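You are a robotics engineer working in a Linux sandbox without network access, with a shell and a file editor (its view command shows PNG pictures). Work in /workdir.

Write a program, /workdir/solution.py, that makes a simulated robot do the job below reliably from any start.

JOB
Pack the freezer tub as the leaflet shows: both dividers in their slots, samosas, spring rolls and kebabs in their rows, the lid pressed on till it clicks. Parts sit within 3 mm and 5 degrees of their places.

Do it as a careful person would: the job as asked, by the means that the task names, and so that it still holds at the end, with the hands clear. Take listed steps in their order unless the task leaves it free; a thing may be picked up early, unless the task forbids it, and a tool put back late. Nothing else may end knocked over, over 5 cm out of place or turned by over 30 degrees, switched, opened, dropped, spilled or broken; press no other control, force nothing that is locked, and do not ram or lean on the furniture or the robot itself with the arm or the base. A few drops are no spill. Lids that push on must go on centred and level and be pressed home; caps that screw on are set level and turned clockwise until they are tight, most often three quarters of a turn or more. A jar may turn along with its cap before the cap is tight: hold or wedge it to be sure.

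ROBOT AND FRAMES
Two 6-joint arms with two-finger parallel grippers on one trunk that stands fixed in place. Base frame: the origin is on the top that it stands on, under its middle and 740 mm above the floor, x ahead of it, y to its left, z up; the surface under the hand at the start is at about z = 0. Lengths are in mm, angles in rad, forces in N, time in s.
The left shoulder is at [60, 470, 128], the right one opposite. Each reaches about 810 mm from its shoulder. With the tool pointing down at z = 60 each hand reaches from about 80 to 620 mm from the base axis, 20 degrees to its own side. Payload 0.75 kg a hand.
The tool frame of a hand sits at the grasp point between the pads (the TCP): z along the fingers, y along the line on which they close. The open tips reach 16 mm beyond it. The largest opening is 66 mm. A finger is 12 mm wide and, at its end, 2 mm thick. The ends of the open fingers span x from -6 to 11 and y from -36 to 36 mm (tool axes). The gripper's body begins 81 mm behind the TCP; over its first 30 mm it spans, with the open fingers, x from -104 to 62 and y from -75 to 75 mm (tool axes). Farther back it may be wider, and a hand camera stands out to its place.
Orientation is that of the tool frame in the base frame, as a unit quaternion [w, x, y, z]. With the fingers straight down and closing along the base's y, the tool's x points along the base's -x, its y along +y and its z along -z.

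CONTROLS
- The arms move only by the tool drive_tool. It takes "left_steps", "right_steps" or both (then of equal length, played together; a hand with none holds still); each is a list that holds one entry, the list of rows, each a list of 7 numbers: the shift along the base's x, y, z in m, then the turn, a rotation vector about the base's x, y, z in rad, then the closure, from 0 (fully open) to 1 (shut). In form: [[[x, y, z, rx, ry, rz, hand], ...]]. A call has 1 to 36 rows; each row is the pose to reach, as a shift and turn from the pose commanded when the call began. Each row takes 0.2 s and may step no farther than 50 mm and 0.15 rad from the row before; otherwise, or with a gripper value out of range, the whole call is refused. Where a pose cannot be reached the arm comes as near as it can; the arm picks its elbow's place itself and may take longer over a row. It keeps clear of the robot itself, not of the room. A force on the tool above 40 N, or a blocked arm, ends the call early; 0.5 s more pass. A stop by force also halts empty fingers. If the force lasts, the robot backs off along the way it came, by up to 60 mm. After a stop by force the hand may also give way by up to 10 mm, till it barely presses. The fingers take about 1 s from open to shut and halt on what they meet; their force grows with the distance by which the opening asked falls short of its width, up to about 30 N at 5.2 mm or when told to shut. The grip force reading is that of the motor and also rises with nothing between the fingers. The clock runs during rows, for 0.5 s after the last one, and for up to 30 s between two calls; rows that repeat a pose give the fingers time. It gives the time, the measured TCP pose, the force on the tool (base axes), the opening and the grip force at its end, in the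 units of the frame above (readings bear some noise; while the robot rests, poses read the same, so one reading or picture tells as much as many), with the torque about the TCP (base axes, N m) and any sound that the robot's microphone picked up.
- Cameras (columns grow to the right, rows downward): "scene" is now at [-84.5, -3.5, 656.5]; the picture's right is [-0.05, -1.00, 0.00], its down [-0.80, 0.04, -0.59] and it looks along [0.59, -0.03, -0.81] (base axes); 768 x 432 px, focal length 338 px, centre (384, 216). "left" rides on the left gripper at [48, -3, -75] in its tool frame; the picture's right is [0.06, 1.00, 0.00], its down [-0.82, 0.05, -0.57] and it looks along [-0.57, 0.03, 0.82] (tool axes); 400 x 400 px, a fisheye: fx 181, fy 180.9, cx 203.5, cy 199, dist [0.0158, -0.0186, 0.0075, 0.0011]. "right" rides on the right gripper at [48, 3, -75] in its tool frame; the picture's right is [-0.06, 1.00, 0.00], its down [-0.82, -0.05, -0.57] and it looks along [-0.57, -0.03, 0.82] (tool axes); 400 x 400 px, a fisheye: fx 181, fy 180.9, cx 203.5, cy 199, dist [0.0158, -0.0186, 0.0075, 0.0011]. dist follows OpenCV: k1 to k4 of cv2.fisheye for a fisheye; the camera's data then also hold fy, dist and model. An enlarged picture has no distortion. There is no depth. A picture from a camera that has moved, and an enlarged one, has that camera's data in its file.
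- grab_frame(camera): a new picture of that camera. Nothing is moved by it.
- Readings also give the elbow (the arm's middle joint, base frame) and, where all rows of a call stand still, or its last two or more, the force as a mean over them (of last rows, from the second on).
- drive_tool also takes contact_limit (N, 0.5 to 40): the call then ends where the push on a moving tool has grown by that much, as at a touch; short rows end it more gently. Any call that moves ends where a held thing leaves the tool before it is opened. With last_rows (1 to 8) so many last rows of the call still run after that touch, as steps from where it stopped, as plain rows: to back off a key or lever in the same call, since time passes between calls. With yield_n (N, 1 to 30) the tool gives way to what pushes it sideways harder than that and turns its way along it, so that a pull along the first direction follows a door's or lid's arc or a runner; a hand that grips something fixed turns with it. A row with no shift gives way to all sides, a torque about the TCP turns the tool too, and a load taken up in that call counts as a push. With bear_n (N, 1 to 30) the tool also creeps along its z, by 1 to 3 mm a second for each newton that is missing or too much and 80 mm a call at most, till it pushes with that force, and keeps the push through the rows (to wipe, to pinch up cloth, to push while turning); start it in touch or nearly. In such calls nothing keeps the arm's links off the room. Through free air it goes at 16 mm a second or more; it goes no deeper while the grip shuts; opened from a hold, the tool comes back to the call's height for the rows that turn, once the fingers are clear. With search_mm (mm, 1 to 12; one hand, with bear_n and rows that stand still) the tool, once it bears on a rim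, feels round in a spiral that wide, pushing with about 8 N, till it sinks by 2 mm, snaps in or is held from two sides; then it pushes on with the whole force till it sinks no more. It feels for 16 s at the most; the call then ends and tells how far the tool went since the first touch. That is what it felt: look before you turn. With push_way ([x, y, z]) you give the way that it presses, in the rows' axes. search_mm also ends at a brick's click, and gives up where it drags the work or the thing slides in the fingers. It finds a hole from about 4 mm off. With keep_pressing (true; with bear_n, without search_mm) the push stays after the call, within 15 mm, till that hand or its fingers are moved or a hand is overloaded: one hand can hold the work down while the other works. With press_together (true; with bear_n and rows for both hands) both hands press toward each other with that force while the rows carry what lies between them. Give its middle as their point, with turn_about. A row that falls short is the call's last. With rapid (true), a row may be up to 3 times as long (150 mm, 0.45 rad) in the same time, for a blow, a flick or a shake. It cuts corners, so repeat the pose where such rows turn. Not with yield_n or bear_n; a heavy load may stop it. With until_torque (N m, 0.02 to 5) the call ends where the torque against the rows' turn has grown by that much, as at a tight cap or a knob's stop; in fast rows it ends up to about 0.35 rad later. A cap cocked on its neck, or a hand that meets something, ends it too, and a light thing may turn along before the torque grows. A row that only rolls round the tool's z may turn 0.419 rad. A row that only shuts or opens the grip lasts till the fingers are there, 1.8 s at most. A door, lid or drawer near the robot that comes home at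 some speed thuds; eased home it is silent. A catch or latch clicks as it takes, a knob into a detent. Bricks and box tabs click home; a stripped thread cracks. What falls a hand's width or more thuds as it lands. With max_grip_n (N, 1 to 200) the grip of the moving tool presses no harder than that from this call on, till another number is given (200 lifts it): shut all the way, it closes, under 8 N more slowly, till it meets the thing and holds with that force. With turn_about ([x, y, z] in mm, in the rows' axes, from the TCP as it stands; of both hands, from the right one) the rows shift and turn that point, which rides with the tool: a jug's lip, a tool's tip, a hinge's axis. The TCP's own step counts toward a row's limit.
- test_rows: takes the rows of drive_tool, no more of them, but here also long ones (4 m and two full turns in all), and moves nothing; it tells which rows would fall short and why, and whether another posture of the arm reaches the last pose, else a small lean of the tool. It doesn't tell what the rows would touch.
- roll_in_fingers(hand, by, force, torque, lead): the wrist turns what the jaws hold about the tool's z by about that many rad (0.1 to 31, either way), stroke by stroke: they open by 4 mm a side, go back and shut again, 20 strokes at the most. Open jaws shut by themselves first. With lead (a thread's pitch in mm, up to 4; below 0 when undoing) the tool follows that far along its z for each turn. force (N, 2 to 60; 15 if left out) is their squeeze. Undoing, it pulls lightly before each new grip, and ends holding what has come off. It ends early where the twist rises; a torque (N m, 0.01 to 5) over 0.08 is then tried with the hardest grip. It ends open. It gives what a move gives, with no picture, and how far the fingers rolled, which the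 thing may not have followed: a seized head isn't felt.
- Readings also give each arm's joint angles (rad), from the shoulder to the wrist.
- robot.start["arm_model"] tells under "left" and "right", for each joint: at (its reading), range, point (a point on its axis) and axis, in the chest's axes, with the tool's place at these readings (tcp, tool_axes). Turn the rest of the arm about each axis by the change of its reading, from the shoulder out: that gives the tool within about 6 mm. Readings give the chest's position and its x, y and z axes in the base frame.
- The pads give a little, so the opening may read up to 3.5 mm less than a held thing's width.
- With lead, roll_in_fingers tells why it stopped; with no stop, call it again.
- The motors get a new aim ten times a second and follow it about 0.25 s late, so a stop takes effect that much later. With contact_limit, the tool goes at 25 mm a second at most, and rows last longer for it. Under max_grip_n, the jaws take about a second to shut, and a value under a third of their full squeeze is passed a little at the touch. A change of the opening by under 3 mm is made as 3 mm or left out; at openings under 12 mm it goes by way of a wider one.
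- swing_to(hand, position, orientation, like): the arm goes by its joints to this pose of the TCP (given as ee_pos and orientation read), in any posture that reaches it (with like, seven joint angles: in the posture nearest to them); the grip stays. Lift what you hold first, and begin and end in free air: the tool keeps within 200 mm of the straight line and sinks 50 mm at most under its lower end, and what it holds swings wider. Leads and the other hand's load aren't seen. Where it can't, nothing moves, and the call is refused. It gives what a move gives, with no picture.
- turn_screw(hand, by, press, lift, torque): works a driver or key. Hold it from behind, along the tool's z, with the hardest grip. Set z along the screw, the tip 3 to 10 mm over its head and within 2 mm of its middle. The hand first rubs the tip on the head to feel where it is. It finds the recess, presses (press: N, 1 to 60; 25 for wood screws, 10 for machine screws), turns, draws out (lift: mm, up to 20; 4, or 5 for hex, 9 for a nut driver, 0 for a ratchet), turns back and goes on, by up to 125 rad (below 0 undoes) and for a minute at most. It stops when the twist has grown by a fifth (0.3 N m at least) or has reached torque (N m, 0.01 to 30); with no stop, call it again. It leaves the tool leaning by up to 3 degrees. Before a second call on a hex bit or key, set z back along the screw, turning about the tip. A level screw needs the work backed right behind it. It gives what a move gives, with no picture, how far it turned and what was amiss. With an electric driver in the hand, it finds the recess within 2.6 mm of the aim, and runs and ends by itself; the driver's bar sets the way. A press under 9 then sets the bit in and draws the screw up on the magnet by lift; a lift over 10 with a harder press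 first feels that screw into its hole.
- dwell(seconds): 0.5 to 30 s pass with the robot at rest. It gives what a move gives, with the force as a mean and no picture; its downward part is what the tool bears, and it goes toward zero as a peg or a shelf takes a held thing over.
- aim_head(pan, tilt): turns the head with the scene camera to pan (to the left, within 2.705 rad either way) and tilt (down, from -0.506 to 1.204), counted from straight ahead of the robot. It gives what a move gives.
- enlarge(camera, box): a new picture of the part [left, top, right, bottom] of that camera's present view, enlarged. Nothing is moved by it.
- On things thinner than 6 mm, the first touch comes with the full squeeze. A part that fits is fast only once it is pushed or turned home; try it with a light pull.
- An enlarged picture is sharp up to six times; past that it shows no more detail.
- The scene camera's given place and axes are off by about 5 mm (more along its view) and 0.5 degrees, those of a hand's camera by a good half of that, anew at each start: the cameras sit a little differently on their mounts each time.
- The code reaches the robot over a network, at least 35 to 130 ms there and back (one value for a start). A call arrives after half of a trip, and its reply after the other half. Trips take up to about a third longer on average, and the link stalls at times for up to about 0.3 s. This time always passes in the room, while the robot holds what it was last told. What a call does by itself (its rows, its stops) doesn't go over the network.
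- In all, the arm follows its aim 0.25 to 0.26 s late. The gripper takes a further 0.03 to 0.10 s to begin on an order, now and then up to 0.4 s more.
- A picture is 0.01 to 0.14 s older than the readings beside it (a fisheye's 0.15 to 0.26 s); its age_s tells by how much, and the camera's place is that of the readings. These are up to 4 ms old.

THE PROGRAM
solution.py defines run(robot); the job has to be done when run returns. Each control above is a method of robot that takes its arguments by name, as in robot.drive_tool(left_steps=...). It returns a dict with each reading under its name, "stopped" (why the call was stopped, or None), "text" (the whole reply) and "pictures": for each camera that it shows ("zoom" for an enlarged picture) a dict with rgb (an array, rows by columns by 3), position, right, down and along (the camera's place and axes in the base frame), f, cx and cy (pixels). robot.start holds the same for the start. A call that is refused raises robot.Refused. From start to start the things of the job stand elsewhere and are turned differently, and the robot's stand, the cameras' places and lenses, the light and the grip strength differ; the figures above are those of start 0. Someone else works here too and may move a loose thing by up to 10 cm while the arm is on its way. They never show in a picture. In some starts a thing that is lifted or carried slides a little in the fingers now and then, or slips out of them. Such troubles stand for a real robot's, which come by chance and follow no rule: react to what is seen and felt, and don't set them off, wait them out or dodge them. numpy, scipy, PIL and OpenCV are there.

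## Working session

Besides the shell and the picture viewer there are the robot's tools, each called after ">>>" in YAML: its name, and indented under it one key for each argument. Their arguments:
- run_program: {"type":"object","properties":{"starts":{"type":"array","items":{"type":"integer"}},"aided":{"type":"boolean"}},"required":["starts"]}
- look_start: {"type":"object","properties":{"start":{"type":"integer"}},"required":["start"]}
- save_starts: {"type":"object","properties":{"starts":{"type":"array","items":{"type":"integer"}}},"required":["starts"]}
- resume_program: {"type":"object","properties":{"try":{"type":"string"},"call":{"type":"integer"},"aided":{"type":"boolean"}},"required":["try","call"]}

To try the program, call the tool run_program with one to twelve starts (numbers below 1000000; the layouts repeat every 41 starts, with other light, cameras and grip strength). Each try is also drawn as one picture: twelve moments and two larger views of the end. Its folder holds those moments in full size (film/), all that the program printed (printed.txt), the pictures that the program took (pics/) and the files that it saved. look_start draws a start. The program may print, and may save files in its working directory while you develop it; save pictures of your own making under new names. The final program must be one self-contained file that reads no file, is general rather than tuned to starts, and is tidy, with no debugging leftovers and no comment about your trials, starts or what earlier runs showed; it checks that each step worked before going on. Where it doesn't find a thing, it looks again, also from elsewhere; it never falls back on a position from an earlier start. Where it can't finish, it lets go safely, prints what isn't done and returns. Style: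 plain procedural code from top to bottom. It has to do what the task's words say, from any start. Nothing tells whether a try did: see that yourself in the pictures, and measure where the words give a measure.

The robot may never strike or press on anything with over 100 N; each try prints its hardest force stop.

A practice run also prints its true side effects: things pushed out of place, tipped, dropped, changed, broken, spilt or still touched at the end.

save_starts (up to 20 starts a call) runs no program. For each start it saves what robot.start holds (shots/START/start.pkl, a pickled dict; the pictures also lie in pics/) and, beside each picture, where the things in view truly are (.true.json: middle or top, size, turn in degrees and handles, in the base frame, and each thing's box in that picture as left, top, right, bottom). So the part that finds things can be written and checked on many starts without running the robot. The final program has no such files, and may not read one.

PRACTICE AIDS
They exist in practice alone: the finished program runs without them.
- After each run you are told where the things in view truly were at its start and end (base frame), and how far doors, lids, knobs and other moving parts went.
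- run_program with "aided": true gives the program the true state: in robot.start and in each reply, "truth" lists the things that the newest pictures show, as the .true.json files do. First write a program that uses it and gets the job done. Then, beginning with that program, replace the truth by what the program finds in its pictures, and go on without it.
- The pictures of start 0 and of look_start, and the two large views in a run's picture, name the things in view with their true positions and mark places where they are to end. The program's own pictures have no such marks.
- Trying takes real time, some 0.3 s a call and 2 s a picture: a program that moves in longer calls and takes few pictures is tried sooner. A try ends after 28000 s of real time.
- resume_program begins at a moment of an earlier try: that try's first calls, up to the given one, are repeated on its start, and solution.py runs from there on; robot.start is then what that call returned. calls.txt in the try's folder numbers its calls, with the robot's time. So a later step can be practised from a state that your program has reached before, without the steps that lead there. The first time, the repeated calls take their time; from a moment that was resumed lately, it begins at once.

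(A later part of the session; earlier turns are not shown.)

```bash
cd /workdir && cat src/g_world.py src/h_plan.py
```

```text
# ---------------------------------------------------------------- what lies on the table
# The world is a dict with the poses of the mat, the tub, the rack and the leaflet, and the list of parts.
# A part is a dict with its kind, its pose T and the share of its outline that was seen; a "known" part
# has been measured better than the scene camera can.

SURE = 0.7


def solids(world, without=None):
    """Everything but the food, as boxes."""
    boxes = TABLE_AND_ROBOT + moved_blocks(world["mat"], MAT_SLABS) + moved_blocks(world["leaflet"], LEAFLET)
    boxes += moved_blocks(world["tub"], TUB_WALLS + TUB_RAILS + TUB_BOTTOM) + (moved_blocks(world["rack"], RACK) if "rack" in world else [])
    for part in world["parts"]:
        if part is not without:
            boxes += moved_blocks(part["T"], SOLIDS.get(part["kind"], []))
    return np.array(boxes)


def near(boxes, point, distance):
    return boxes[(boxes @ np.r_[point, 1]).max(1) < distance]


def ground(boxes, spots):
    """The height of the highest upright box at each spot."""
    boxes = boxes[boxes[:, 5, 2] > 0.98]
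    values = np.c_[spots, np.zeros(len(spots)), np.ones(len(spots))] @ boxes.transpose(0, 2, 1)
    return np.where(values[..., [0, 1, 3, 4]].max(2) < 0, -values[..., 5], 0).max(0)


def at_rest(world, kind, T):
    """How a food lies at T's spot and yaw: it leans on whatever is under its side, as low as it can."""
    level = flat_pose(*T[:2, 3], 0, yaw_of(T))
    grid = np.indices((91, 91)).reshape(2, -1).T - 45
    boxes = solids(world)
    boxes = near(boxes[-boxes[:, 5, 3] < T[2, 3] + 15], np.r_[T[:2, 3], 10], 65)
    heights = ground(boxes, grid + T[:2, 3]).reshape(91, 91)
    under = apply(pose(level[:3, :3]), SURFACES[kind][SURFACES[kind][:, 2] < 3])
    best = np.zeros(2)
    for step in (0.2, 0.05, 0.015):
        tilts = best + step * np.array(list(itertools.product(range(-4, 5), repeat=2)))
        points = under @ spin(np.c_[tilts, np.zeros(len(tilts))]).transpose(0, 2, 1)
        cells = (points[..., :2].round().astype(int) + 45).clip(0, 90)
        lifts = (heights[cells[..., 0], cells[..., 1]] - points[..., 2]).max(1)
        choice = (lifts + 1.5 * norm(tilts, axis=1)).argmin()
        best = tilts[choice]
        if not best.any() and lifts[choice] < heights[45, 45] - under[:, 2].min() + 0.5:
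            break
    return nudged(level, np.r_[0, 0, lifts[choice], best, 0])


def with_walls(world, picture, kind, without):
    """The picture, with the walls and the other parts among the things that hide. No edge shows on a part of the same colour."""
    walls = moved_blocks(world["tub"], TUB_WALLS + TUB_RAILS)
    nearer = pose(0.7 * np.eye(3), 0.3 * picture["eye"][:3, 3])
    for part in world["parts"]:
        if part["kind"] != "lid" and part is not without and (part["kind"] == "divider" or trusted(part)):
            walls += moved_blocks(nearer @ part["T"] if MATERIAL[part["kind"]] == MATERIAL[kind] else part["T"], [PLANES[part["kind"]]])
    return dict(picture, blocks=picture["blocks"] + walls)


def framed(picture, kind, T):
    """How much of a part lies within the picture."""
    return in_view(picture, pixels_of(picture, apply(T, SHAPES[kind]))).mean()


def measure(world, picture, kind, T, error, without=None):
    """The part that lies within about error (mm) of T. From afar, a food with a dark underside seems to lie higher."""
    cue(picture, MATERIAL[kind])
    picture, afar = with_walls(world, picture, kind, without), picture["range"] > 200
    lift = 1.1 * (afar and kind in ("spring roll", "kebab"))
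    resting = kind in FOODS and not (without and without.get("known"))
    for spread, reaches in ((error, [error, 0.7 * error, 0.5 * error]), (3, [4, 3, 2]), (1.5, [2, 1.5])):
        if resting:
            T = raised(at_rest(world, kind, T), lift)
            tilt, yaw = 0.01 + 0.3 * tilt_of(T), 1e-4 if kind == "kebab" else spread / 30
        elif kind in FOODS:
            tilt, yaw = 0.03, 0.05
        else:
            tilt, yaw = 0.002 if afar else 0.004 + 0.04 * min(1, tilt_of(T)), spread / 120
        height = 250 / picture["range"] + 50 * tilt if kind in FOODS or not afar else 0.01
        T, share = locate([picture], outline_of(kind), T, np.array([spread, spread, height, tilt, tilt, yaw]), reaches)
        if share < 0.15:
            break
    return {"kind": kind, "T": raised(T, -lift), "share": share * (framed(picture, kind, T) ** 2 if afar else 1)}


def offset(kind, T, place):
    """How far a pose is from a place: in mm, where an angle counts as the same share of the tolerance."""
    turn = 0 if kind == "kebab" else wrap(yaw_of(T) - yaw_of(place), 2 * np.pi / SYMMETRY[kind])
    return max(norm((T - place)[:2, 3]), abs(T[2, 3] - place[2, 3]) / 1.5, np.degrees(max(abs(turn), tilt_of(T) / 2)) * 3 / 5)


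def footprint(part):
    return apply(part["T"], SURFACES[part["kind"]][::3])[:, :2]


def trusted(part):
    return part.get("known") or part["share"] > SURE


def apart(part, other):
    """Whether the middle of one part lies clear of another, so that they are not one and the same."""
    return (PLANES[other["kind"]] @ inv(other["T"]) @ part["T"][:, 3]).max() > (4 if part.get("known") or other.get("known") else 7)


def distinct(parts):
    """The best seen parts, no two at one spot and no more of a kind than the leaflet lists."""
    kept = []
    for part in sorted(parts, key=lambda part: (not part.get("known"), -part["share"])):
        rivals = [other for other in kept if (other["kind"] in FOODS and part["kind"] in FOODS) or other["kind"] == part["kind"]]
        if part["share"] > 0.5 and lacking(kept, part["kind"]) and all(apart(part, other) for other in rivals):
            kept.append(part)
    return kept


def lacking(parts, kind):
    return [listed for listed, _ in PLACES].count(kind) - [part["kind"] for part in parts].count(kind)


def without_parts(picture, parts, material):
    """The picture, with the cue blanked where those of these parts lie that are made of the material and are not in doubt."""
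    image = cue(picture, material).copy()
    for part in parts:
        if MATERIAL[part["kind"]] == material and trusted(part) and part["kind"] != "lid":
            cv2.fillConvexPoly(image, cv2.convexHull(pixels_of(picture, apply(part["T"], SHAPES[part["kind"]])).astype(np.int32)), 0)
    return picture | {material: image}


def search(world, picture, kind, found):
    """The parts of a kind that a picture shows anywhere, besides those that have been found."""
    height, step, count = {"lid": (MAT_TOP, 2, 1), "divider": (38, 3, 4)}.get(kind, (20, 15, 7))
    yaws = rad(np.arange(0, 360 / SYMMETRY[kind], step))
    guesses = candidates(without_parts(picture, found, MATERIAL[kind]), MATERIAL[kind], SHAPES[kind], height, yaws, count, kind == "lid")
    return [measure(world, picture, kind, T, 8) for T in guesses]


def fit_fallen(pictures, kind, T, tilt=1.0):
    """A part near T, from those pictures that show it from near enough; it takes two. A small tilt keeps it as level as T."""
    pictures = [picture for picture in pictures if norm((picture["eye"] - T)[:3, 3]) < 2.2 * picture["f"] and framed(picture, kind, T) > 0.2]
    if len(pictures) < 2:
        return {"kind": kind, "T": T, "share": 0}
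    for spread, reaches in ((15, (16, 12, 9, 7)), (5, (6, 4, 3, 2))):
        turn = spread / (30 if kind in FOODS else 50)
        T, share = locate(pictures, outline_of(kind), T, np.array([spread, spread, spread, tilt * turn, tilt * turn, turn]), reaches)
    return {"kind": kind, "T": right_way_up(T), "share": share * (-6 < apply(T, SHAPES[kind])[:, 2].min() < 75)}


def fallen_guesses(pictures, kind):
    """Poses from which to fit a part that may lie any way up: for a food many turns at a few spots, else the other way round."""
    if kind in FOODS:
        return [pose(turn, spot) for spot in blobs(pictures, MATERIAL[kind], 4) for turn in Rotation.random(30, 1).as_matrix()]
    rolls = [pose(spin([rad(roll), 0, 0])) for roll in ((0, 45, 90, 135) if kind == "divider" else (0,))]
    return [T @ roll for picture, roll, height in itertools.product(pictures, rolls, (15, 35, 55)) if picture["range"] > 500
            for T in candidates(picture, "teal", apply(roll, SHAPES[kind]), height, rad(np.arange(0, 180, 3)), 3, kind == "lid")]


def rests(world, part):
    """Whether a food simply lies on what is under it, as the scene camera takes it to."""
    return part["kind"] in FOODS and (np.abs(at_rest(world, part["kind"], part["T"]) - part["T"])[2] < [0.2, 0.2, 0.2, 4.5]).all()


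def search_fallen(world, pictures, part):
    """The best fit for a part that may have fallen, other than the parts that are accounted for."""
    kind, material = part["kind"], MATERIAL[part["kind"]]
    pictures = [with_walls(world, picture, kind, part) for picture in pictures if cue(picture, material).any()]
    fits = [fit_fallen(pictures, kind, part["T"])]
    if kind in FOODS or fits[0]["share"] < 0.8:
        others = [other for other in world["parts"] if other is not part and MATERIAL[other["kind"]] == material and trusted(other)]
        fits += [fit_fallen(pictures, kind, T) for T in fallen_guesses([without_parts(picture, others, material) for picture in pictures], kind)]
        for fit in fits:
            fit["share"] *= all(norm((fit["T"] - other["T"])[:3, 3]) > (12 if kind in FOODS else 6) for other in others)
    best = max(fits, key=lambda fit: fit["share"] - 0.05 * tilt_of(fit["T"]) - 0.05 * (norm((fit["T"] - part["T"])[:3, 3]) > 25))
    level = fit_fallen(pictures, kind, at_rest(world, kind, best["T"]), 0.02) if kind in FOODS and best["share"] else best
    return level if level["share"] > best["share"] - 0.04 and rests(world, level) else best


def find_leaflet(picture, mat):
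    """The leaflet's foot is a whitish band behind the mat."""
    y, z = np.meshgrid(np.arange(-500, 500, 2.0), np.arange(15, 60, 3.0))
    frame = mat @ pose(about_y(LEAFLET_LEAN), (LEAFLET_FOOT, 0, 0))
    white = sample(cue(picture, "mat"), pixels_of(picture, apply(frame, np.dstack([0 * y, y, z])))).mean(0)
    rise, width = np.convolve(white, [1] * 8 + [-1] * 8, "same"), int(LEAFLET_WIDTH / 2)
    return frame @ flat_pose(0, y[0, (rise[8:-8 - width] - rise[8 + width:-8]).argmax() + 8] + LEAFLET_WIDTH / 2, 0)


def in_tub(world, part):
    return (np.abs(apply(inv(world["tub"]), part["T"][:3, 3])[:2]) < [TUB_X, TUB_Y]).all()


def find_tub(robot, world):
    """Look at the tub with the scene camera, and search for it if it has been moved. Returns the picture and the share seen."""
    before = world["tub"]
    picture = tub_picture(robot, world["scene"], before)
    tub, share = fit_tub(picture, before)
    if share < 0.8:
        guess = search_tub(scene_picture(robot, world["scene"], apply(before, box_points((-230, 230), (-280, 280), (0,)))))
        again = tub_picture(robot, world["scene"], guess)
        picture, tub, share = max((picture, tub, share), (again, *fit_tub(again, guess)), key=lambda sight: sight[2])
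    note("  tubshare", share) if share < 0.9 else 0  #D
    if share > 0.6:
        for part in world["parts"]:
            if in_tub(world, part):
                part["T"] = tub @ inv(before) @ part["T"]
        world["tub"] = tub
    return picture, share


def identify(world, pictures):
    """Find the parts again where they were; search for those that are not there."""
    parts = [part for part in world["parts"] if not part.get("known")]
    world["parts"] = [part for part in world["parts"] if part.get("known")]
    for kinds in (("divider",), ("lid",), FOODS):
        found = [part for part in world["parts"] if part["kind"] in kinds]
        for part in [part for part in parts if part["kind"] in kinds]:
            picture = max(pictures, key=lambda picture: (framed(picture, part["kind"], part["T"]), picture["f"]))
            found = distinct(found + [part | measure(world, picture, part["kind"], part["T"], 4)])
        for kind, picture in itertools.product(kinds, pictures):
            if lacking(list(filter(trusted, found)), kind):
                found = distinct(found + search(world, picture, kind, found))
        world["parts"] = [part for part in world["parts"] if part["kind"] not in kinds] + found


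def survey(robot, world):
    pictures = [find_tub(robot, world)[0]] + table_pictures(robot, world["scene"])
    identify(world, pictures)
    dividers = [part["T"] for part in world["parts"] if part["kind"] == "divider"]
    if "rack" not in world and len(dividers) == 2 and 25 < norm((dividers[0] - dividers[1])[:3, 3]) < 55:
        world["rack"] = flat_pose(*np.mean(dividers, 0)[:2, 3], 0, yaw_of(dividers[0]))
    return pictures


# ---------------------------------------------------------------- choosing a grasp
# A grasp is a dict: the tool's pose in the part's frame, the width between the pads and a cost.
# A move is a dict: an arm, a part, a grasp, the part's pose at both ends and the height it is let go from.

def both_ways(*angles):
    return sorted({sign * angle for angle in angles for sign in (1, -1)})


def food_grasp(kind, yaw, sideways, forward, bite, cost, along=0):
    """The tips reach past the food's widest part by the bite. Where the hand would lean too far, the food is laid down tilted."""
    R = about_z(rad(yaw)) @ spin([rad(sideways), 0, 0]) @ pointing_down(0, (0, rad(forward)))
    points = (SURFACES[kind] - [along, 0, 0]) @ R
    points = points[np.abs(points[:, 0]) < 5]
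    touches = np.array([points[side * points[:, 1] > (side * points[:, 1]).max() - 0.3].mean(0) for side in (1, -1)])
    tips = np.array([0, touches[:, 1].mean(), touches[:, 2].max() + bite])
    tilt = max(0, tilt_of(R) - rad(38))
    tilted = spin(unit(np.cross(UP, R[:, 2])) * (tilt + rad(10) * (tilt > 0)))
    return {"tool": pose(R, R @ (tips - [TIP_MIDDLE, 0, TIP]) + [along, 0, 0]), "width": np.ptp(points[:, 1]), "cost": cost + 3 * tilt,
            "laid": pose(tilted, UP * (SHAPES[kind][:, 2].min() - (SHAPES[kind] @ tilted[2]).min()))}


def grasps_of(kind):
    if kind == "divider":
        return [{"tool": pose(R, np.array([0, 0, 4]) - R @ [TIP_MIDDLE, 0, TIP]), "width": 3.0, "cost": 0.3 * abs(lean)}
                for lean in both_ways(0, 8) for R in [pointing_down(0, (0, rad(lean)))]]
    if kind == "lid":
        return [{"tool": pose(R, np.array([0, 0, 16]) - R @ [TIP_MIDDLE, 0, TIP]), "width": 16.0, "cost": 0.06 * abs(lean)}
                for lean in both_ways(0, 8, 16, 24) for R in [about_z(np.pi / 2) @ pointing_down(0, (0, rad(lean)))]]
    return [food_grasp(kind, yaw, sideways, forward, bite, risk + 0.2 * abs(sideways) + 0.06 * abs(forward))
            for yaw, sideways, forward, (bite, risk) in itertools.product(CLOSING[kind], both_ways(0, 4, 8, 14, 20), both_ways(0, 8, 16, 24, 32), BITES)]


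def odd_grasps_of(kind):
    """Grasps for a food that lies any way up: by its edges or by its faces; a roll can be held all round."""
    leans, weight, shifts = (range(-75, 91, 15), 0.05, (0, -16, 16)) if kind == "spring roll" else (both_ways(0, 14, 76, 90), 0.2, (0,))
    return [food_grasp(kind, yaw, sideways, forward, bite, risk + weight * abs(wrap(sideways, 90)) + 0.2 * abs(along), along)
            for yaw, sideways, forward, (bite, risk), along in itertools.product(CLOSING[kind], leans, range(-90, 91, 15), BITES[::2], shifts)]


CLOSING = {"samosa": (90, -90), "spring roll": (0,), "kebab": (0,)}
BITES = ((4, 0), (2.5, 1), (1, 3), (-1, 8))
GRASPS = {kind: sorted(grasps_of(kind), key=lambda grasp: grasp["cost"]) for kind in SHAPES}
ODD_GRASPS = {kind: sorted(odd_grasps_of(kind), key=lambda grasp: grasp["cost"]) for kind in FOODS}
END_GRASP = pose(np.array([[0, 0, -1], [0, 1, 0], [1, 0, 0]]), (90 + TIP, 0, -TIP_MIDDLE))
EDGE_GRASPS = [{"tool": pose(R, np.array([along, 0.5 - 0.31 * abs(sideways), 0]) - R @ [TIP_MIDDLE, 0, TIP]),
                "width": 36.0, "edges": True, "cost": 0.05 * abs(along) + 0.1 * abs(forward) + 0.2 * abs(sideways)}
               for along, yaw, sideways, forward in itertools.product((0, -25, 25, -50, 50), (0, 180), (0, -15, 15), (0, -12, 12, -24, 24))
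               for R in [spin([-np.pi / 2, 0, 0]) @ about_z(rad(yaw)) @ pointing_down(0, rad([sideways, forward]))]]
PICK_PLAY, TIGHT_PLAY, RELEASE_PLAY = 9.0, 6.0, 3.5
MEETING_POINT = (300, 0, 170)


def surroundings(world, T, without):
    """The boxes and points that a hand at T has to clear. Thin walls count as thick on their far side."""
    boxes = near(solids(world, without), T[:3, 3], 170)
    boxes[..., 3] -= 25 * (np.roll(boxes @ T[:, 3], 3, axis=1) > 0)
    cloud = np.vstack([[0, 0, -1000]] + [apply(part["T"], SURFACES[part["kind"]]) for part in world["parts"] if part is not without])
    return boxes, cloud[(norm(cloud - T[:3, 3], axis=1) < 85) | (cloud[:, 2] < -500)]


def clearance(around, tool, opening):
    boxes, cloud = around
    finger = FINGER_EDGES + [0, opening / 2, 0]
    hand = apply(tool, np.vstack([finger, finger * [1, -1, 1], BODY]))
    cloud = apply(inv(tool), cloud)
    cloud[:, 1] = np.abs(cloud[:, 1]) - opening / 2
    return min((boxes[..., :3] @ hand.T + boxes[..., 3:]).max(1).min(), (FINGER[:, :3] @ cloud.T + FINGER[:, 3:]).max(0).min())


def strain(arm, tool):
    """What it costs an arm to work at this pose and to rise from it; infinite where it cannot."""
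    if tool[2, 2] > -0.45:
        return np.inf
    q = joints_for(arm, raised(tool, 45))
    if not ((q > JOINT_LOW + 0.15).all() and (q < JOINT_HIGH - 0.15).all() and q[2] > 0.53 and q[4] > 0.4):
        return np.inf
    rail = apply(raised(forward(arm["name"], q), -45), RAIL)
    to_shoulder = norm((rail - SHOULDER[arm["name"]])[:, :2], axis=1).min()
    return 3 * max(0, 0.85 - q[2]) + 0.5 * max(0, abs(q[5]) - 1.7) + 0.6 * tilt_of(tool) + 0.6 * max(0, 114 - to_shoulder)


def equivalents(kind, T):
    """The poses in which a part looks the same as at T."""
    flips = [np.eye(4)] + [np.diag([1, -1, -1, 1])] * int(kind in FOODS and tilt_of(T) > rad(50))
    return [T @ flip @ flat_pose(0, 0, 0, turn * 2 * np.pi / SYMMETRY[kind]) for flip in flips for turn in range(SYMMETRY[kind])]


def best_stance(arm, around, poses, grasp, play, drops, limit):
    """Of a part's poses and the heights above them, the cheapest for this grasp."""
    best = (limit, None, None)
    for turned in poses:
        effort = strain(arm, turned @ grasp["tool"])
        for drop in drops:
            cost = effort + 0.6 * (drop - drops[0])
            if cost >= best[0]:
                break
            gap = clearance(around, raised(turned @ grasp["tool"], drop), min(FULL_OPENING, grasp["width"] + play))
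            cost += 2.5 * max(0, 2 - gap) + 10 * max(0, -1 - gap)
            if cost < best[0]:
                best = (cost, turned, drop)
    return best


def setbacks(world, arm, part, grasp):
    """What it costs to try again at a spot where a move has failed: the more, the more alike the moves are."""
    return sum(0.5 + (failed["arm"] is arm) * (0.5 + 2 * np.array_equal(failed["grasp"]["tool"], grasp["tool"]))
               for failed in world["failures"] if norm((failed["start"] - part["T"])[:3, 3]) < 12)


def plan_move(world, arms, part, goal, grasps=GRASPS, limit=25):
    """The cheapest way for one of the arms to take a part to the goal, or None."""
    kind, best = part["kind"], None
    play = TIGHT_PLAY if in_tub(world, part) else PICK_PLAY
    at_start, at_goal = surroundings(world, part["T"], part), surroundings(world, goal, part)
    drops = (1, 2.5, 4, 6, 8) if kind in FOODS else (0,)
    arms = [arm for arm in arms if all(norm(T[:2, 3] - SHOULDER[arm["name"]][:2]) < 700 for T in (part["T"], goal))]
    starts, goals = equivalents(kind, part["T"]), np.array(equivalents(kind, goal))
    for grasp, arm in itertools.product(grasps[kind], arms):
        cost = grasp["cost"] + setbacks(world, arm, part, grasp)
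        taking, start, _ = best_stance(arm, at_start, starts, grasp, play, (0,), limit - cost)
        if start is not None:
            leaving, end, drop = best_stance(arm, at_goal, goals @ grasp.get("laid", np.eye(4)), grasp, RELEASE_PLAY, drops, limit - cost - taking)
            if end is not None:
                limit = cost + taking + leaving
                best = {"arm": arm, "part": part, "grasp": grasp, "start": start, "goal": end, "drop": drop,
                        "opening": min(FULL_OPENING, max(14, grasp["width"] + play)), "cost": limit}
    return best


def meeting(arm, held):
    """How an arm holds out a divider that it has by the edges, one end raised toward the other arm: both poses."""
    along, normal = np.sqrt(0.5) * np.array([[0, -SIDE[arm["name"]], 1], [0, -SIDE[arm["name"]], -1]])
    T = pose(np.c_[along, normal, np.cross(along, normal)], MEETING_POINT)
    tools = [T @ np.diag([x, y, x * y, 1]) @ inv(held) for x in (1, -1) for y in (1, -1)]
    return T, min(tools, key=lambda tool: strain(arm, tool) - 5 * tool[:3, 2] @ along)


def plan_pickup(world, arms, part, goal):
    """The cheapest way to take up a fallen divider by its edges, with an arm that can then bring it to the goal; or None."""
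    around, best, limit = surroundings(world, part["T"], part), None, 40
    for arm, helper in (arms, arms[::-1]):
        onward = plan_move(world, [arm], dict(part, T=raised(goal, 50)), goal)
        for grasp in EDGE_GRASPS if onward else []:
            cost = onward["cost"] + grasp["cost"] + setbacks(world, arm, part, grasp) + strain(arm, meeting(arm, inv(grasp["tool"]))[1])
            taking, start, _ = best_stance(arm, around, equivalents("divider", part["T"]), grasp, PICK_PLAY, (0,), limit - cost)
            if start is not None:
                limit = cost + taking
                best = {"arm": arm, "helper": helper, "part": part, "grasp": grasp, "start": start, "goal": goal,
                        "opening": grasp["width"] + PICK_PLAY, "cost": limit}
    return best


def plan_slide(world, arms, part, goal, way):
    """How to slide a samosa to the goal with both fingertips, or None: ahead (way 1) by its base, or back (-1) by its sides."""
    turn = yaw_of(goal) - yaw_of(part["T"])
    start, opening = part["T"] @ flat_pose(0, 0, 0, turn - wrap(turn, 2 * np.pi / 3)), 20.0 if way > 0 else 36.0
    around, moves, base = surroundings(world, start, part), [], SHAPES["samosa"][:, 0].min()
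    for arm, sideways, forward in itertools.product(arms, (-8, -4, 0, 4, 8), (0, 8, 16, 24, 30)):
        R = pointing_down(0, rad([sideways, -forward]))
        fingers = np.vstack([(FINGER_EDGES + [0, opening / 2, -TIP]) * [1, side, 1] for side in (1, -1)]) @ R.T
        height = -3 - fingers[:, 2].min()
        tips = fingers[fingers[:, 2] + height < 3]
        edge = base if way > 0 else -2 * base - np.sqrt(3) * np.abs(tips[:, 1])
        tool = backed(pose(R, (way * np.min(way * (edge - tips[:, 0])), 0, height)), TIP)
        ahead, aside = apply(inv(goal), start[:3, 3])[:2]
        gap = min(clearance(around, T @ tool, opening) for T in (goal @ flat_pose(ahead - 5 * way, aside, 0), goal))
        cost = strain(arm, goal @ tool) + 0.5 * abs(sideways) + 0.05 * forward + 2.5 * max(0, 2 - gap) + 2 * setbacks(world, arm, part, {"tool": tool})
        moves.append({"arm": arm, "part": part, "grasp": {"tool": tool}, "start": start, "goal": goal, "opening": opening, "way": way, "cost": cost})
    return cheapest(move for move in moves if move["cost"] < 18)


def free_spots(world, part, yaw):
    """Level places for a food near the robot, where both arms reach; the handiest first."""
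    others = cKDTree(np.vstack([[0, 1000]] + [footprint(other) for other in world["parts"] if other is not part]))
    boxes = solids(world)
    for x, y in sorted(itertools.product(range(105, 270, 15), range(-140, 141, 20)), key=lambda spot: 0.4 * abs(spot[0] - 130) + abs(spot[1])):
        under = apply(flat_pose(x, y, 0, yaw), 1.2 * SURFACES[part["kind"]][::4])[:, :2]
        heights = ground(boxes, under)
        if np.ptp(heights) < 0.5 and heights.max() < 21 and others.query(under)[0].min() > 12:
            yield flat_pose(x, y, heights.max() - SHAPES[part["kind"]][:, 2].min(), yaw)


def plan_relay(world, arms, part, goal):
    """A move to a free spot from which the food is easy to take to the goal; its cost counts both moves."""
    best = None
    for spot in itertools.islice(free_spots(world, part, yaw_of(goal)), 0, 30, 3):
        resting = dict(part, T=spot)
        second = plan_move(dict(world, parts=[resting if other is part else other for other in world["parts"]]), arms, resting, goal)
        first = second and plan_move(world, arms, part, spot)
        if first and (not best or first["cost"] + second["cost"] < best["cost"]):
            best = dict(first, cost=first["cost"] + second["cost"], onward=second["cost"], drop=first["drop"] + 1, aside=True)
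            if best["cost"] < 12:
                break
    return best


def cheapest(moves):
    return min(filter(None, moves), key=lambda move: move["cost"], default=None)


def plan_rescue(world, arms, part, goal):
    """A move that takes a food, however it lies, to a free spot, where it falls flat."""
    move = cheapest(plan_move(world, arms, part, spot, ODD_GRASPS) for spot in itertools.islice(free_spots(world, part, yaw_of(goal)), 0, 9, 4))
    return move and dict(move, cost=move["cost"] + 6, drop=move["drop"] + 1, aside=True)


def room(around, points):
    """How freely a thing lies: the sum of its distances from what is near."""
    boxes, cloud = around
    to_boxes = (boxes[..., :3] @ points.T + boxes[..., 3:]).max(1).min(1)
    return (to_boxes.clip(None, 10) + 2 * to_boxes.clip(None, 0)).sum() + 0.5 * min(10, cKDTree(cloud).query(points)[0].min())


def plan_rake(world, arms, part):
    """How to sweep a food out of a tight spot with the shut fingertips, or None. They lean, to get down beside a wall."""
    middle, points = part["T"][:3, 3], apply(part["T"], SURFACES[part["kind"]])
    around, moves = surroundings(world, part["T"], part), []
    tried = [failed["sweep"] for failed in world["failures"] if "sweep" in failed and norm(failed["start"][:3, 3] - middle) < 12]
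    for yaw in yaw_of(world["tub"]) + np.arange(16) * np.pi / 8:
        side, way, _ = about_z(yaw).T
        worth = 10 * np.tanh((room(around, points + 12 * way) - room(around, points)) / 12) - sum(8 * max(0, sweep @ way) for sweep in tried)
        strip = (points - middle)[np.abs((points - middle) @ side) < 7]
        for arm, flip, lean, depth in itertools.product(arms, (0, np.pi), rad([0, 12, 24]), (12, 8, 5, 3)):
            height = strip[:, 2].max() - depth
            above = strip[strip[:, 2] > height]
            tip = middle + UP * height + way * ((above @ way - (above[:, 2] - height) * np.tan(lean + FINGER_SLOPE)).min() - 2)
            R = spin(-lean * side) @ pointing_down(yaw + flip)
            tool = pose(R, tip - R @ [TIP_MIDDLE, 0, TIP])
            cost = 20 - 0.5 * worth - 0.25 * depth + strain(arm, tool)
            if cost < 30:
                gap = min(clearance(around, nudged(tool, np.r_[distance * way, 0, 0, 0]), 0) for distance in (0, 8, 16))
                moves.append({"arm": arm, "part": part, "grasp": {"tool": inv(part["T"]) @ tool}, "start": part["T"], "opening": 0,
                              "sweep": way, "cost": cost + 1.5 * max(0, 1 - gap) + 10 * max(0, -1 - gap)})
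    return cheapest(move for move in moves if move["cost"] < 30)
```

```bash
cd /workdir && cat src/i_act.py src/j_run.py
```

```text
# ---------------------------------------------------------------- taking a part and putting it down

SQUEEZE = {"divider": 200, "lid": 200, "samosa": 3, "spring roll": 3, "kebab": 3}
DIVIDER_ENDS = np.array([(-105, 0, 0), (105, 0, 0)])
VIEW = {"divider": (30, 20, -60), "lid": (35, 0, -110)}
HELD_SPREAD = dict.fromkeys(FOODS, (3, 0.5, 2, 0.02, 0.04, 0.04, 0.03)) | {
    "divider": (0.3, 0.5, 0.3, 0.006, 0.02, 0.015, 0.2), "lid": (2, 1, 2, 0.02, 0.04, 0.02, 1e-4)}


def part_picture(robot, arm, kind, T, margin):
    if kind not in FOODS:
        return hand_picture(robot, arm)
    return close_up(robot, arm, apply(T, SHAPES[kind] * (1 + margin / 25)))


def sight_part(robot, world, move):
    """Hover over a part and measure it by the reckoning of that arm. None if it is not there."""
    arm, part, T = move["arm"], move["part"], move["start"]
    view = T @ move["grasp"]["tool"] @ flat_pose(*VIEW.get(part["kind"], (0, 0, -55)))
    if not travel(robot, arm, within_reach(arm, view, 590)):
        return None
    picture = part_picture(robot, arm, part["kind"], T, 20)
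    seen = measure(world, picture, part["kind"], T, 9, part)
    note("  seen", seen["share"], difference(seen["T"], T) * DEG); show("seen", picture, part["kind"], seen["T"])  #D
    if part["kind"] in FOODS:
        turn = 0 if part["kind"] == "kebab" else difference(seen["T"], T)[5]
        seen["T"][:3, :3] = about_z(turn) @ T[:3, :3]
    return seen["T"] if seen["share"] > 0.55 else None


def approach(robot, world, move, T, tool):
    """Bring the fingers down to a part at T along the tool's axis, unless they are off that line, blocked, or the part has gone."""
    arm, part = move["arm"], move["part"]
    set_opening(robot, arm, move["opening"], rows=2)
    if not (follow(robot, arm, straight(arm, backed(tool, 26))) and settle(robot, arm, backed(tool, 26), 1.5, 3.0, 3)):
        return False
    picture = part_picture(robot, arm, part["kind"], T, 10)
    seen = measure(world, picture, part["kind"], T, 4, part)
    note("  again", seen["share"], difference(seen["T"], T) * DEG); show("again", picture, part["kind"], seen["T"])  #D
    if seen["share"] < 0.3 or norm((seen["T"] - T)[:2, 3]) > 6:
        return False
    for distance in (19, 13, 7, 1) if in_tub(world, part) or part.get("known") else (1,):
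        if not follow(robot, arm, straight(arm, backed(tool, distance), 7)) or (inv(tool) @ arm["tool"])[2, 3] < -distance - 4:
            note("  blocked", distance, (inv(tool) @ arm["tool"])[:3, 3])  #D
            return False
    settle(robot, arm, tool, 0.8, 1.0, 3)
    miss = difference(tool, arm["tool"])
    note("  approach", miss * DEG)  #D
    return not arm["stopped"] and norm(miss[:2]) < 2.2 and abs(miss[2]) < 3.5


def let_go(robot, move, opening):
    arm = move["arm"]
    set_opening(robot, arm, min(FULL_OPENING, opening), rows=3)
    follow(robot, arm, straight(arm, backed(arm["tool"], 55), 8))


def take(robot, world, move):
    """Grasp a part; the move then holds the part's pose in the tool's frame."""
    arm, grasp = move["arm"], move["grasp"]
    T = sight_part(robot, world, move)
    if T is None:
        return False
    if approach(robot, world, move, T, backed(T @ grasp["tool"], -4 if "edges" in grasp else 0)):
        set_opening(robot, arm, max(0, grasp["width"] - 12), 12 if "edges" in grasp else SQUEEZE[move["part"]["kind"]], rows=3)
        note("  gripped", arm["opening"], "of", grasp["width"], arm["reply"][arm["name"] + "_grasp_force"])  #D
        if holding(arm) and abs(arm["opening"] - grasp["width"] + 1.5) < 4.5 + 0.05 * grasp["width"]:
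            move["origin"], move["held"] = arm["tool"], inv(arm["tool"]) @ T
            move["held"][1, 3] = inv(grasp["tool"])[1, 3]
            return True
    let_go(robot, move, move["opening"])
    return False


def regrasp(robot, world, move):
    """Change from a divider's edges to its faces: meanwhile the other hand holds it by one end and turns it upright."""
    arm, helper, part = move["arm"], move["helper"], move["part"]
    T, tool = meeting(arm, move["held"])
    if not (travel(robot, arm, tool, 150) and settle(robot, arm, tool, 2, 2)):
        return False
    T = arm["tool"] @ inv(tool) @ T
    tool = min((T @ END_GRASP @ flat_pose(0, 0, 0, turn) for turn in (0, np.pi)), key=lambda tool: strain(helper, tool))
    set_opening(robot, helper, 34)
    if travel(robot, helper, backed(tool, 60)) and follow(robot, helper, straight(helper, tool)):
        set_opening(robot, helper, 0, rows=3)
    note("  helper", difference(tool, helper["tool"]) * DEG, helper["opening"], helper["force"], arm["force"])  #D
    keeping = dict(move, arm=helper, grasp={"tool": END_GRASP, "width": 3.0}, held=inv(tool) @ T, origin=raised(tool, -40), opening=14)
    if holding(helper) and helper["opening"] < 6:
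        let_go(robot, move, 55)
        follow(robot, arm, straight(arm, backed(arm["tool"], 40)))
        tool = min((tool @ flat_pose(0, 0, 0, turn) for turn in (-np.pi / 2, np.pi / 2)), key=lambda tool: strain(helper, tool))
        follow(robot, helper, straight(helper, tool))
        part["T"] = right_way_up(helper["tool"] @ keeping["held"])
        for _ in range(3):
            onward = plan_move(world, [arm], part, move["goal"])
            note_move(0, onward)  #D
            if onward and holding(helper) and take(robot, world, onward):
                let_go(robot, keeping, 30)
                park(robot, helper)
                move.update(onward)
                return True
        park(robot, arm)
        move.update(keeping)
    else:
        let_go(robot, keeping, 34)
        park(robot, helper)
    return False


def sight_tub(picture, world):
    """What carries a pose in the world over to the reckoning of the arm that took this picture of the tub, or None."""
    spread, tub = np.array([3, 3, 1.5, 0.005, 0.005, 0.012]), world["tub"]
    foods = [block(apply(part["T"], SHAPES[part["kind"]])) for part in world["parts"] if part["kind"] in FOODS and in_tub(world, part)]
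    picture = dict(picture, blocks=picture["blocks"] + foods)
    views, places = [(picture, tub_outline)], [tub]
    for part in world["parts"]:
        if part["kind"] == "divider" and part.get("seated"):
            views.append((with_walls(world, picture, "divider", part), outline_of("divider")))
            places.append(min((tub @ place for _, place in PLACES[:2]), key=lambda T: norm((T - part["T"])[:3, 3])))
    x, share = align(views, lambda x: [inv(nudged(picture["eye"], x * spread)) @ T for T in places], np.zeros(6), (7, 5, 3, 2, 1.5))
    note("  tub", share, difference(picture["eye"] @ inv(nudged(picture["eye"], x * spread)) @ tub, tub) * DEG); show("tub", picture, "tub", picture["eye"] @ inv(nudged(picture["eye"], x * spread)) @ tub)  #D
    return picture["eye"] @ inv(nudged(picture["eye"], x * spread)) if share > 0.5 else None


def sight_held(picture, move):
    """A held part's pose in the tool's frame: it may have slid and turned between the pads, which squash a food."""
    arm, kind, held = move["arm"], move["part"]["kind"], move["held"]
    camera, spread = inv(arm["mount"]), np.array(HELD_SPREAD[kind])
    squash = min(1.0, (arm["opening"] + 0.5) / move["grasp"]["width"]) if kind in FOODS else 1.0
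    if kind == "divider":
        pitched = [nudged(held, [0, 0, 0, 0, pitch, 0]) for pitch in rad(np.arange(-14, 14.1, 0.5))]
        ends = np.dstack(np.meshgrid(np.r_[100:107:2, 112:119:2] * -np.sign(held[0, 0]), np.arange(-3, 3.1), 18.0))
        teal = [sample(cue(picture, "teal"), project(picture, apply(camera @ T, ends))).max(0) for T in pitched]
        held = pitched[np.argmax(np.array(teal) @ np.repeat([1, -1], 4))]

    def placed(x):
        return [camera @ np.diag([1, squash + x[6] * spread[6], 1, 1]) @ nudged(held, x[:6] * spread[:6])]

    x, share = align([(picture, outline_of(kind))], placed, np.zeros(7), (8, 6, 4, 3, 2, 1.5, 1))
    return nudged(held, x[:6] * spread[:6]), share


def line_up(robot, world, move, hover):
    """Hover near the goal and look at the tub and the held part. Returns the goal by the arm's reckoning, or None."""
    arm, kind = move["arm"], move["part"]["kind"]
    for _ in range(2):
        if not travel(robot, arm, flat_pose(*hover) @ move["goal"] @ inv(move["held"]), 110 if kind in FOODS else 125):
            return None
        picture = hand_picture(robot, arm)
        close = part_picture(robot, arm, kind, arm["tool"] @ move["held"], 10) if kind in FOODS else picture
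        before = move["held"]  #D
        move["held"], share = sight_held(close, move)
        note("  held", share, difference(move["held"], before) * DEG, arm["opening"]); show("held", close, kind, arm["tool"] @ move["held"])  #D
        if share < 0.3 or not holding(arm):
            return None
        if move.get("aside"):
            return move["goal"]
        if kind in FOODS:
            picture["blocks"] += [block(apply(arm["tool"] @ move["held"], SHAPES[kind]))]
        shift = sight_tub(picture, world)
        if shift is not None:
            return shift @ move["goal"]
        place = inv(world["tub"]) @ move["goal"]
        travel(robot, arm, pose(arm["tool"][:3, :3], (330, SIDE[arm["name"]] * 400, 200)))
        find_tub(robot, world)
        move["goal"] = world["tub"] @ place
    return None


def put_food(robot, world, move):
    arm, kind = move["arm"], move["part"]["kind"]
    goal = line_up(robot, world, move, (0, 0, 48))
    if goal is None:
        return False
    lying = goal @ move["grasp"]["tool"] @ move["held"]
    turn = 0 if kind == "kebab" else difference(goal, lying)[5]
    lying = pose(about_z(turn) @ lying[:3, :3], goal[:3, 3])
    lying = raised(lying, apply(goal, SHAPES[kind])[:, 2].min() - apply(lying, SHAPES[kind])[:, 2].min() + move["drop"])
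    tool = lying @ inv(move["held"])
    above = raised(tool, 46 - move["drop"])
    if not follow(robot, arm, straight(arm, above) + straight(arm, raised(tool, 1), 8, above)):
        return False
    settle(robot, arm, tool)
    note("  release", difference(tool, arm["tool"]) * DEG, "tilt", np.degrees(tilt_of(lying)), arm["force"])  #D
    let_go(robot, move, max(arm["opening"], move["grasp"]["width"]) + RELEASE_PLAY)
    return True


def feel_for_slots(robot, world, move, tool, radius):
    """Wriggle the held divider in past the rim and then past the rails' tops, with a look after each. Says whether it is in.

    An end that catches sticks out farther than was thought, and the divider's pose in the hand is corrected for that.
    """
    arm = move["arm"]
    for top, bottom, turns in ((40, 29, 4), (29, 22, 2)):
        if not wriggle(robot, arm, tool, top, bottom, radius, turns):
            return False
        picture = hand_picture(robot, arm)
        held, shift = sight_held(picture, move)[0], sight_tub(picture, world)
        if shift is None:
            return False
        ends = apply(inv(shift @ move["goal"]) @ arm["tool"] @ held, DIVIDER_ENDS)
        note("  ends", ends[:, 1], ends[:, 2], rel("teal divider"))  #D
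        slope = ends[1, 2] - ends[0, 2]
        if abs(slope) > 9:
            move["held"] = move["held"] @ flat_pose(1.8 * np.sign(slope), 0, 0)
        if abs(slope) > 9 or np.abs(ends[:, 1]).max() > 3.5:
            return False
        radius = 1.5
    return ends[:, 2].mean() < 30


def put_divider(robot, world, move):
    """Bring a divider into its slots, and push it down only once it is seen to be in both."""
    arm = move["arm"]
    move["origin"] = raised(move["goal"], 27) @ inv(move["held"])
    for attempt in range(5):
        goal = line_up(robot, world, move, (-20, 0, 52))
        if goal is None:
            break
        tool = flat_pose(-0.6, 0, 0) @ goal @ inv(move["held"])
        if not (follow(robot, arm, straight(arm, raised(tool, 48), 6)) and follow(robot, arm, straight(arm, raised(tool, 42), 4))):
            break
        settle(robot, arm, raised(tool, 41))
        note("  hover", difference(raised(tool, 41), arm["tool"]) * DEG, rel("teal divider"))  #D
        if feel_for_slots(robot, world, move, tool, 2.0 + 0.2 * attempt):
            follow(robot, arm, straight(arm, raised(tool, -4), 4))
            note("  down", difference(tool, arm["tool"]) * DEG, arm["force"], rel("teal divider"))  #D
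            if (arm["tool"] - tool)[2, 3] < 11:
                let_go(robot, move, 14)
                return True
        follow(robot, arm, straight(arm, raised(arm["tool"], 55 - (arm["tool"] - tool)[2, 3]), 5))
    return False


def put_lid(robot, world, move):
    """Lay the lid on the rim and press on its knob, harder and harder, till it snaps on."""
    arm = move["arm"]
    for attempt in range(3):
        goal = line_up(robot, world, move, (0, 0, 44))
        if goal is None:
            break
        tool, arm["heard"] = goal @ inv(move["held"]), ""
        if not follow(robot, arm, straight(arm, raised(tool, 13), 6)):
            break
        settle(robot, arm, raised(tool, 12))
        note("  hover", difference(raised(tool, 12), arm["tool"]) * DEG, rel("clear lid"))  #D
        wriggle(robot, arm, tool, 11, 0, 1.4 + 0.8 * attempt, 3)
        for depth in range(7, 36 + 4 * attempt, 4):
            if arm["heard"] or not follow(robot, arm, straight(arm, raised(tool, -depth), 3)):
                break
            note("  down", depth, difference(tool, arm["tool"]) * DEG, arm["force"], rel("clear lid"))  #D
        if "snap" in arm["heard"] or "click" in arm["heard"]:
            follow(robot, arm, [arm["q"]])
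            let_go(robot, move, 30)
            return True
        follow(robot, arm, straight(arm, raised(tool, 45), 6))
    return False


PUT = dict.fromkeys(FOODS, put_food) | {"divider": put_divider, "lid": put_lid}


def put_back(robot, move):
    """Set down a part that could not be placed, if it is still in the hand."""
    arm = move["arm"]
    arm["stopped"] = None
    if holding(arm):
        travel(robot, arm, within_reach(arm, raised(move["origin"], 45), 592))
        wriggle(robot, arm, move["origin"], 40, 2, 2.5 if move["part"]["kind"] == "divider" else 0, 3)
        let_go(robot, move, move["opening"])


def slide(robot, world, move):
    """Slide a samosa to its goal."""
    arm, grasp, way = move["arm"], move["grasp"]["tool"], move["way"]
    start = sight_part(robot, world, move)
    shift = None if start is None else sight_tub(hand_picture(robot, arm), world)
    if shift is None:
        return False
    goal = shift @ move["goal"]
    ahead, aside = apply(inv(goal), start[:3, 3])[:2]
    done = approach(robot, world, move, start, goal @ flat_pose(ahead - 5 * way, aside, 0) @ grasp)
    if done:
        follow(robot, arm, straight(arm, goal @ flat_pose(-way, 0, 0) @ grasp, 2.5))
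        settle(robot, arm, goal @ grasp, 0.5, 2.0, 3)
        note("  pushed", difference(goal @ grasp, arm["tool"]) * DEG)  #D
        follow(robot, arm, straight(arm, goal @ flat_pose(-5 * way, 0, 1) @ grasp, 3))
    let_go(robot, move, move["opening"])
    return done


def rake(robot, world, move):
    """Sweep a food a little way, sinking as it gives. That finishes nothing: it has to be looked at afterwards."""
    arm, T = move["arm"], sight_part(robot, world, move)
    if T is not None:
        tool = T @ move["grasp"]["tool"]
        if approach(robot, world, move, T, tool):
            follow(robot, arm, straight(arm, nudged(tool, np.r_[16 * move["sweep"] - 3 * UP, 0, 0, 0]), 2.5))
            note("  raked", difference(arm["tool"], tool) * DEG, arm["force"])  #D
        let_go(robot, move, 0)
    return False


def park(robot, arm):
    arm["stopped"] = None
    travel(robot, arm, rest_pose(arm))
    set_opening(robot, arm, FULL_OPENING)
    with contextlib.suppress(robot.Refused):
        swing(robot, arm, rest_pose(arm))


def look_down(robot, arm, spots, height):
    """Pictures from above those of these spots that the arm reaches; it parks after them."""
    arm["stopped"] = None
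    follow(robot, arm, straight(arm, within_reach(arm, raised(arm["tool"], max(0, 110 - arm["tool"][2, 3])), 592)))
    set_opening(robot, arm, FULL_OPENING)
    tools = [within_reach(arm, pose(pointing_down(), (x, y, height))) for x, y in spots]
    pictures = [dict(hand_picture(robot, arm), range=300) for T in tools if strain(arm, raised(T, -45)) < 5 and travel(robot, arm, T)]
    park(robot, arm)
    return pictures


def inspect(robot, world, arm, part):
    """Find out how a part lies after a move. A food that simply rests on what is under it is left to the scene camera."""
    kind, spot = part["kind"], part["T"][:2, 3]
    pictures = look_down(robot, arm, spot + [(-30, -80), (-120, 0), (40, 0), (-30, 80)], 150)
    find_tub(robot, world)
    pictures.insert(0, scene_picture(robot, world["scene"], box_points(spot[0] + [-220, 220], spot[1] + [-240, 240], (0, 60))))
    part.update(search_fallen(world, pictures, part))
    part["known"] = part["share"] > 0.55 and not (rests(world, part) and tilt_of(part["T"]) < rad(35))
    note("  inspect", part["share"], "resting" * int(rests(world, part)), part["T"][:3, 3], np.degrees([yaw_of(part["T"]), tilt_of(part["T"])]), [(o["centre"], o["yaw"], o["tilt"]) for o in TAP.truth or [] if NAMES.get(o["name"], o["name"]) == kind and norm(o["centre"] - part["T"][:3, 3]) < 35])  #D
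    for slot in [world["tub"] @ place for listed, place in PLACES[:2] if listed == kind]:
        ends = np.abs(apply(inv(slot) @ part["T"], DIVIDER_ENDS)) - np.abs(DIVIDER_ENDS)
        if part["known"] and (np.abs(ends) < [10, 4, 9]).all():
            part.update(T=slot, seated=True)


def transfer(robot, world, move):
    if not take(robot, world, move):
        return False
    inject(move, world)  #D
    follow(robot, move["arm"], straight(move["arm"], raised(move["arm"]["tool"], 45)))
    return ("edges" not in move["grasp"] or regrasp(robot, world, move)) and PUT[move["part"]["kind"]](robot, world, move)


def carry_out(robot, world, move):
    """Make a move and go out of the scene camera's way. A move that fails is noted, so that another is tried."""
    part, kind, done = move["part"], move["part"]["kind"], False
    with contextlib.suppress(robot.Refused):
        done = (slide if "way" in move else rake if "sweep" in move else transfer)(robot, world, move)
    if done:
        part.update(T=move["goal"], known=kind == "lid", seated=kind == "lid", last=move)
    else:
        world["failures"].append(move)
        if "held" in move:
            put_back(robot, move)
            part["T"] = move["arm"]["tool"] @ move["held"]
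    if kind == "divider" or not done:
        inspect(robot, world, move["arm"], part)
    else:
        park(robot, move["arm"])


def nearer_arm(arms, part):
    return min(arms, key=lambda arm: norm(part["T"][:3, 3] - SHOULDER[arm["name"]]))


def look_around(robot, world, arms, kind):
    """Search from above, with the hands' cameras, for a part that the scene camera does not show well."""
    doubtful = [part for part in world["parts"] if part["kind"] == kind and not trusted(part)]
    world["parts"] = [part for part in world["parts"] if all(part is not other for other in doubtful)]
    part, spots = (doubtful + [{"kind": kind, "T": np.eye(4)}])[0], np.array([(330, 520), (420, 330), (400, 60), (200, 40), (60, 230)])
    pictures = [picture for arm in arms for picture in look_down(robot, arm, spots * [1, SIDE[arm["name"]]], 190)]
    part.update(search_fallen(world, pictures + table_pictures(robot, world["scene"]), part))
    note("  around", part["share"], part["T"][:3, 3])  #D
    if part["share"] > 0.35:
        inspect(robot, world, nearer_arm(arms, part), part)
    if part["share"] > 0.6:
        world["parts"].append(dict(part, known=True))


# ---------------------------------------------------------------- the job

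FAR_SAMOSA, SHORT_OF_WALL = 2, 15.0
MOST_MOVES = 24


def holders(world):
    """For each place in the tub, the part that is at it or nearly so, or None, and how far off that is."""
    found = []
    for kind, place in PLACES:
        offsets = [(offset(kind, part["T"], world["tub"] @ place), part) for part in world["parts"] if part["kind"] == kind]
        miss, part = min(offsets, key=lambda pair: pair[0], default=(np.inf, None))
        found.append((part, miss) if miss < 10 else (None, np.inf))
    return found


def next_job(world, first_open):
    """The place to work on and the parts that may go there. What lies astray in the tub goes first."""
    held = [part for part, _ in holders(world)]
    loose = [part for part in world["parts"] if all(part is not other for other in held)]
    astray = [part for part in loose if in_tub(world, part) or (part["kind"] in FOODS and part.get("known"))]
    astray = max(filter(trusted, astray), key=lambda part: part["T"][2, 3], default=None)
    if astray:
        return next(number for number, (kind, _) in enumerate(PLACES) if kind == astray["kind"] and not held[number]), [astray]
    return first_open, [held[first_open]] if held[first_open] else [part for part in loose if part["kind"] == PLACES[first_open][0]]


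def choose_slide(world, arms, part, goal, allowed):
    """Push a samosa that lies in line toward its place, first not quite and then by what was missing.

    One that has gone too far or has drifted to a side is drawn back, toward the other side.
    """
    ahead, aside = apply(inv(goal), part["T"][:3, 3])[:2]
    last = part.get("last", {})
    if tilt_of(part["T"]) > rad(12) or abs(aside) > 12 or ahead < -25:
        return None
    if ahead < -1 and abs(aside) < allowed - 0.3 and abs(wrap(yaw_of(part["T"]) - yaw_of(goal), 2 * np.pi / 3)) < rad(12):
        arms, aim = ([last["arm"]], min(2.5, last["aim"] - ahead)) if "aim" in last else (arms, -1.0)
        move = plan_slide(world, arms, part, goal @ flat_pose(aim, 0, 0), 1)
        return move and dict(move, aim=aim)
    short = goal @ flat_pose(1 - SHORT_OF_WALL, np.clip(-0.6 * aside, -1.2, 1.2), 0)
    return plan_slide(world, arms, part, short, -1) if ahead > -9 else None


def choose_move(world, arms, parts, number, allowed):
    """The next move toward a place. The fingers have no room at the far samosa's, so that one is set down short and pushed."""
    kind, goal = PLACES[number][0], world["tub"] @ PLACES[number][1]
    if number == FAR_SAMOSA:
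        if len(parts) == 1 and (move := choose_slide(world, arms, parts[0], goal, allowed)):
            return move
        goal = goal @ flat_pose(-SHORT_OF_WALL, 0, 0)
    moves = [plan_move(world, arms, part, goal) for part in parts if tilt_of(part["T"]) < rad(8) or kind not in FOODS]
    moves += [plan_pickup(world, arms, part, goal) for part in parts if tilt_of(part["T"]) > rad(30) and kind == "divider"]
    move = cheapest(moves)
    if kind in FOODS and (not move or move["cost"] > 13):
        relays = filter(None, (plan_relay(world, arms, part, goal) for part in parts))
        move = next((relay for relay in relays if not move or relay["onward"] + 2.5 < move["cost"]), move)
    if kind in FOODS and (not move or move["cost"] > 18):
        move = cheapest([move] + [plan_rescue(world, arms, part, goal) for part in parts] + [plan_rake(world, arms, part) for part in parts])
    return move


def pack(robot, world, arms):
    """Fill the places in the leaflet's order, looking after each move. Returns the numbers of those that stay open."""
    tries, allowed = [0] * len(PLACES), [1.8] * len(PLACES)
    while not any(part["kind"] == "lid" and part.get("seated") for part in world["parts"]):
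        survey(robot, world)
        keep(arms, world); report(world, tries)  #D
        misses = [miss for _, miss in holders(world)]
        allowed = [max(limit, 2.4) if miss <= limit else limit for miss, limit in zip(misses, allowed)]
        todo = [number for number, miss in enumerate(misses) if miss > allowed[number] or number == len(PLACES) - 1]
        for part in world["parts"]:
            if part["kind"] != "lid" and len(todo) == 1:
                part["known"] = True
        number, parts = next_job(world, todo[0])
        parts = list(filter(trusted, parts))
        if stop_here(number): return summary(world, tries)  #D
        if tries[number] >= MOST_MOVES:
            summary(world, tries)  #D
            return todo
        move = choose_move(world, arms, parts, number, allowed[number])
        note_move(number, move)  #D
        tries[number] += 1 if move else 3
        if move:
            carry_out(robot, world, move)
        elif parts:
            inspect(robot, world, nearer_arm(arms, parts[0]), parts[0])
        else:
            look_around(robot, world, arms, PLACES[number][0])
        if misses[number] < np.inf:
            allowed[number] = min(2.9, allowed[number] + 0.15)
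    lid = measure(world, tub_picture(robot, world["scene"], world["tub"]), "lid", world["tub"] @ PLACES[-1][1], 4)
    summary(world, tries)  #D
    return [] if lid["share"] > 0.6 and offset("lid", lid["T"], world["tub"] @ PLACES[-1][1]) < 5 else [len(PLACES) - 1]


def run(robot):
    world = None
    try:
        arms = [new_arm(robot, name) for name in SIDE]
        world = look_at_table(robot, 0.0, 1.0, 0) or look_at_table(robot, -0.15, 0.9, 10) or look_at_table(robot, 0.15, 1.05, -10)
        if not world or not all(calibrate(robot, world, arm) for arm in arms):
            print("Nothing is done: the tub could not be made out.")
            return
        todo = pack(robot, world, arms)
    except robot.Refused as refusal:
        print("The robot refused a move:", refusal)
        todo = [number for number, (_, miss) in enumerate(holders(world)) if miss > 3] if world else range(len(PLACES))
    print("Not done: " + ", ".join(PLACES[number][0] for number in todo) if todo else "The tub is packed and closed.")
```

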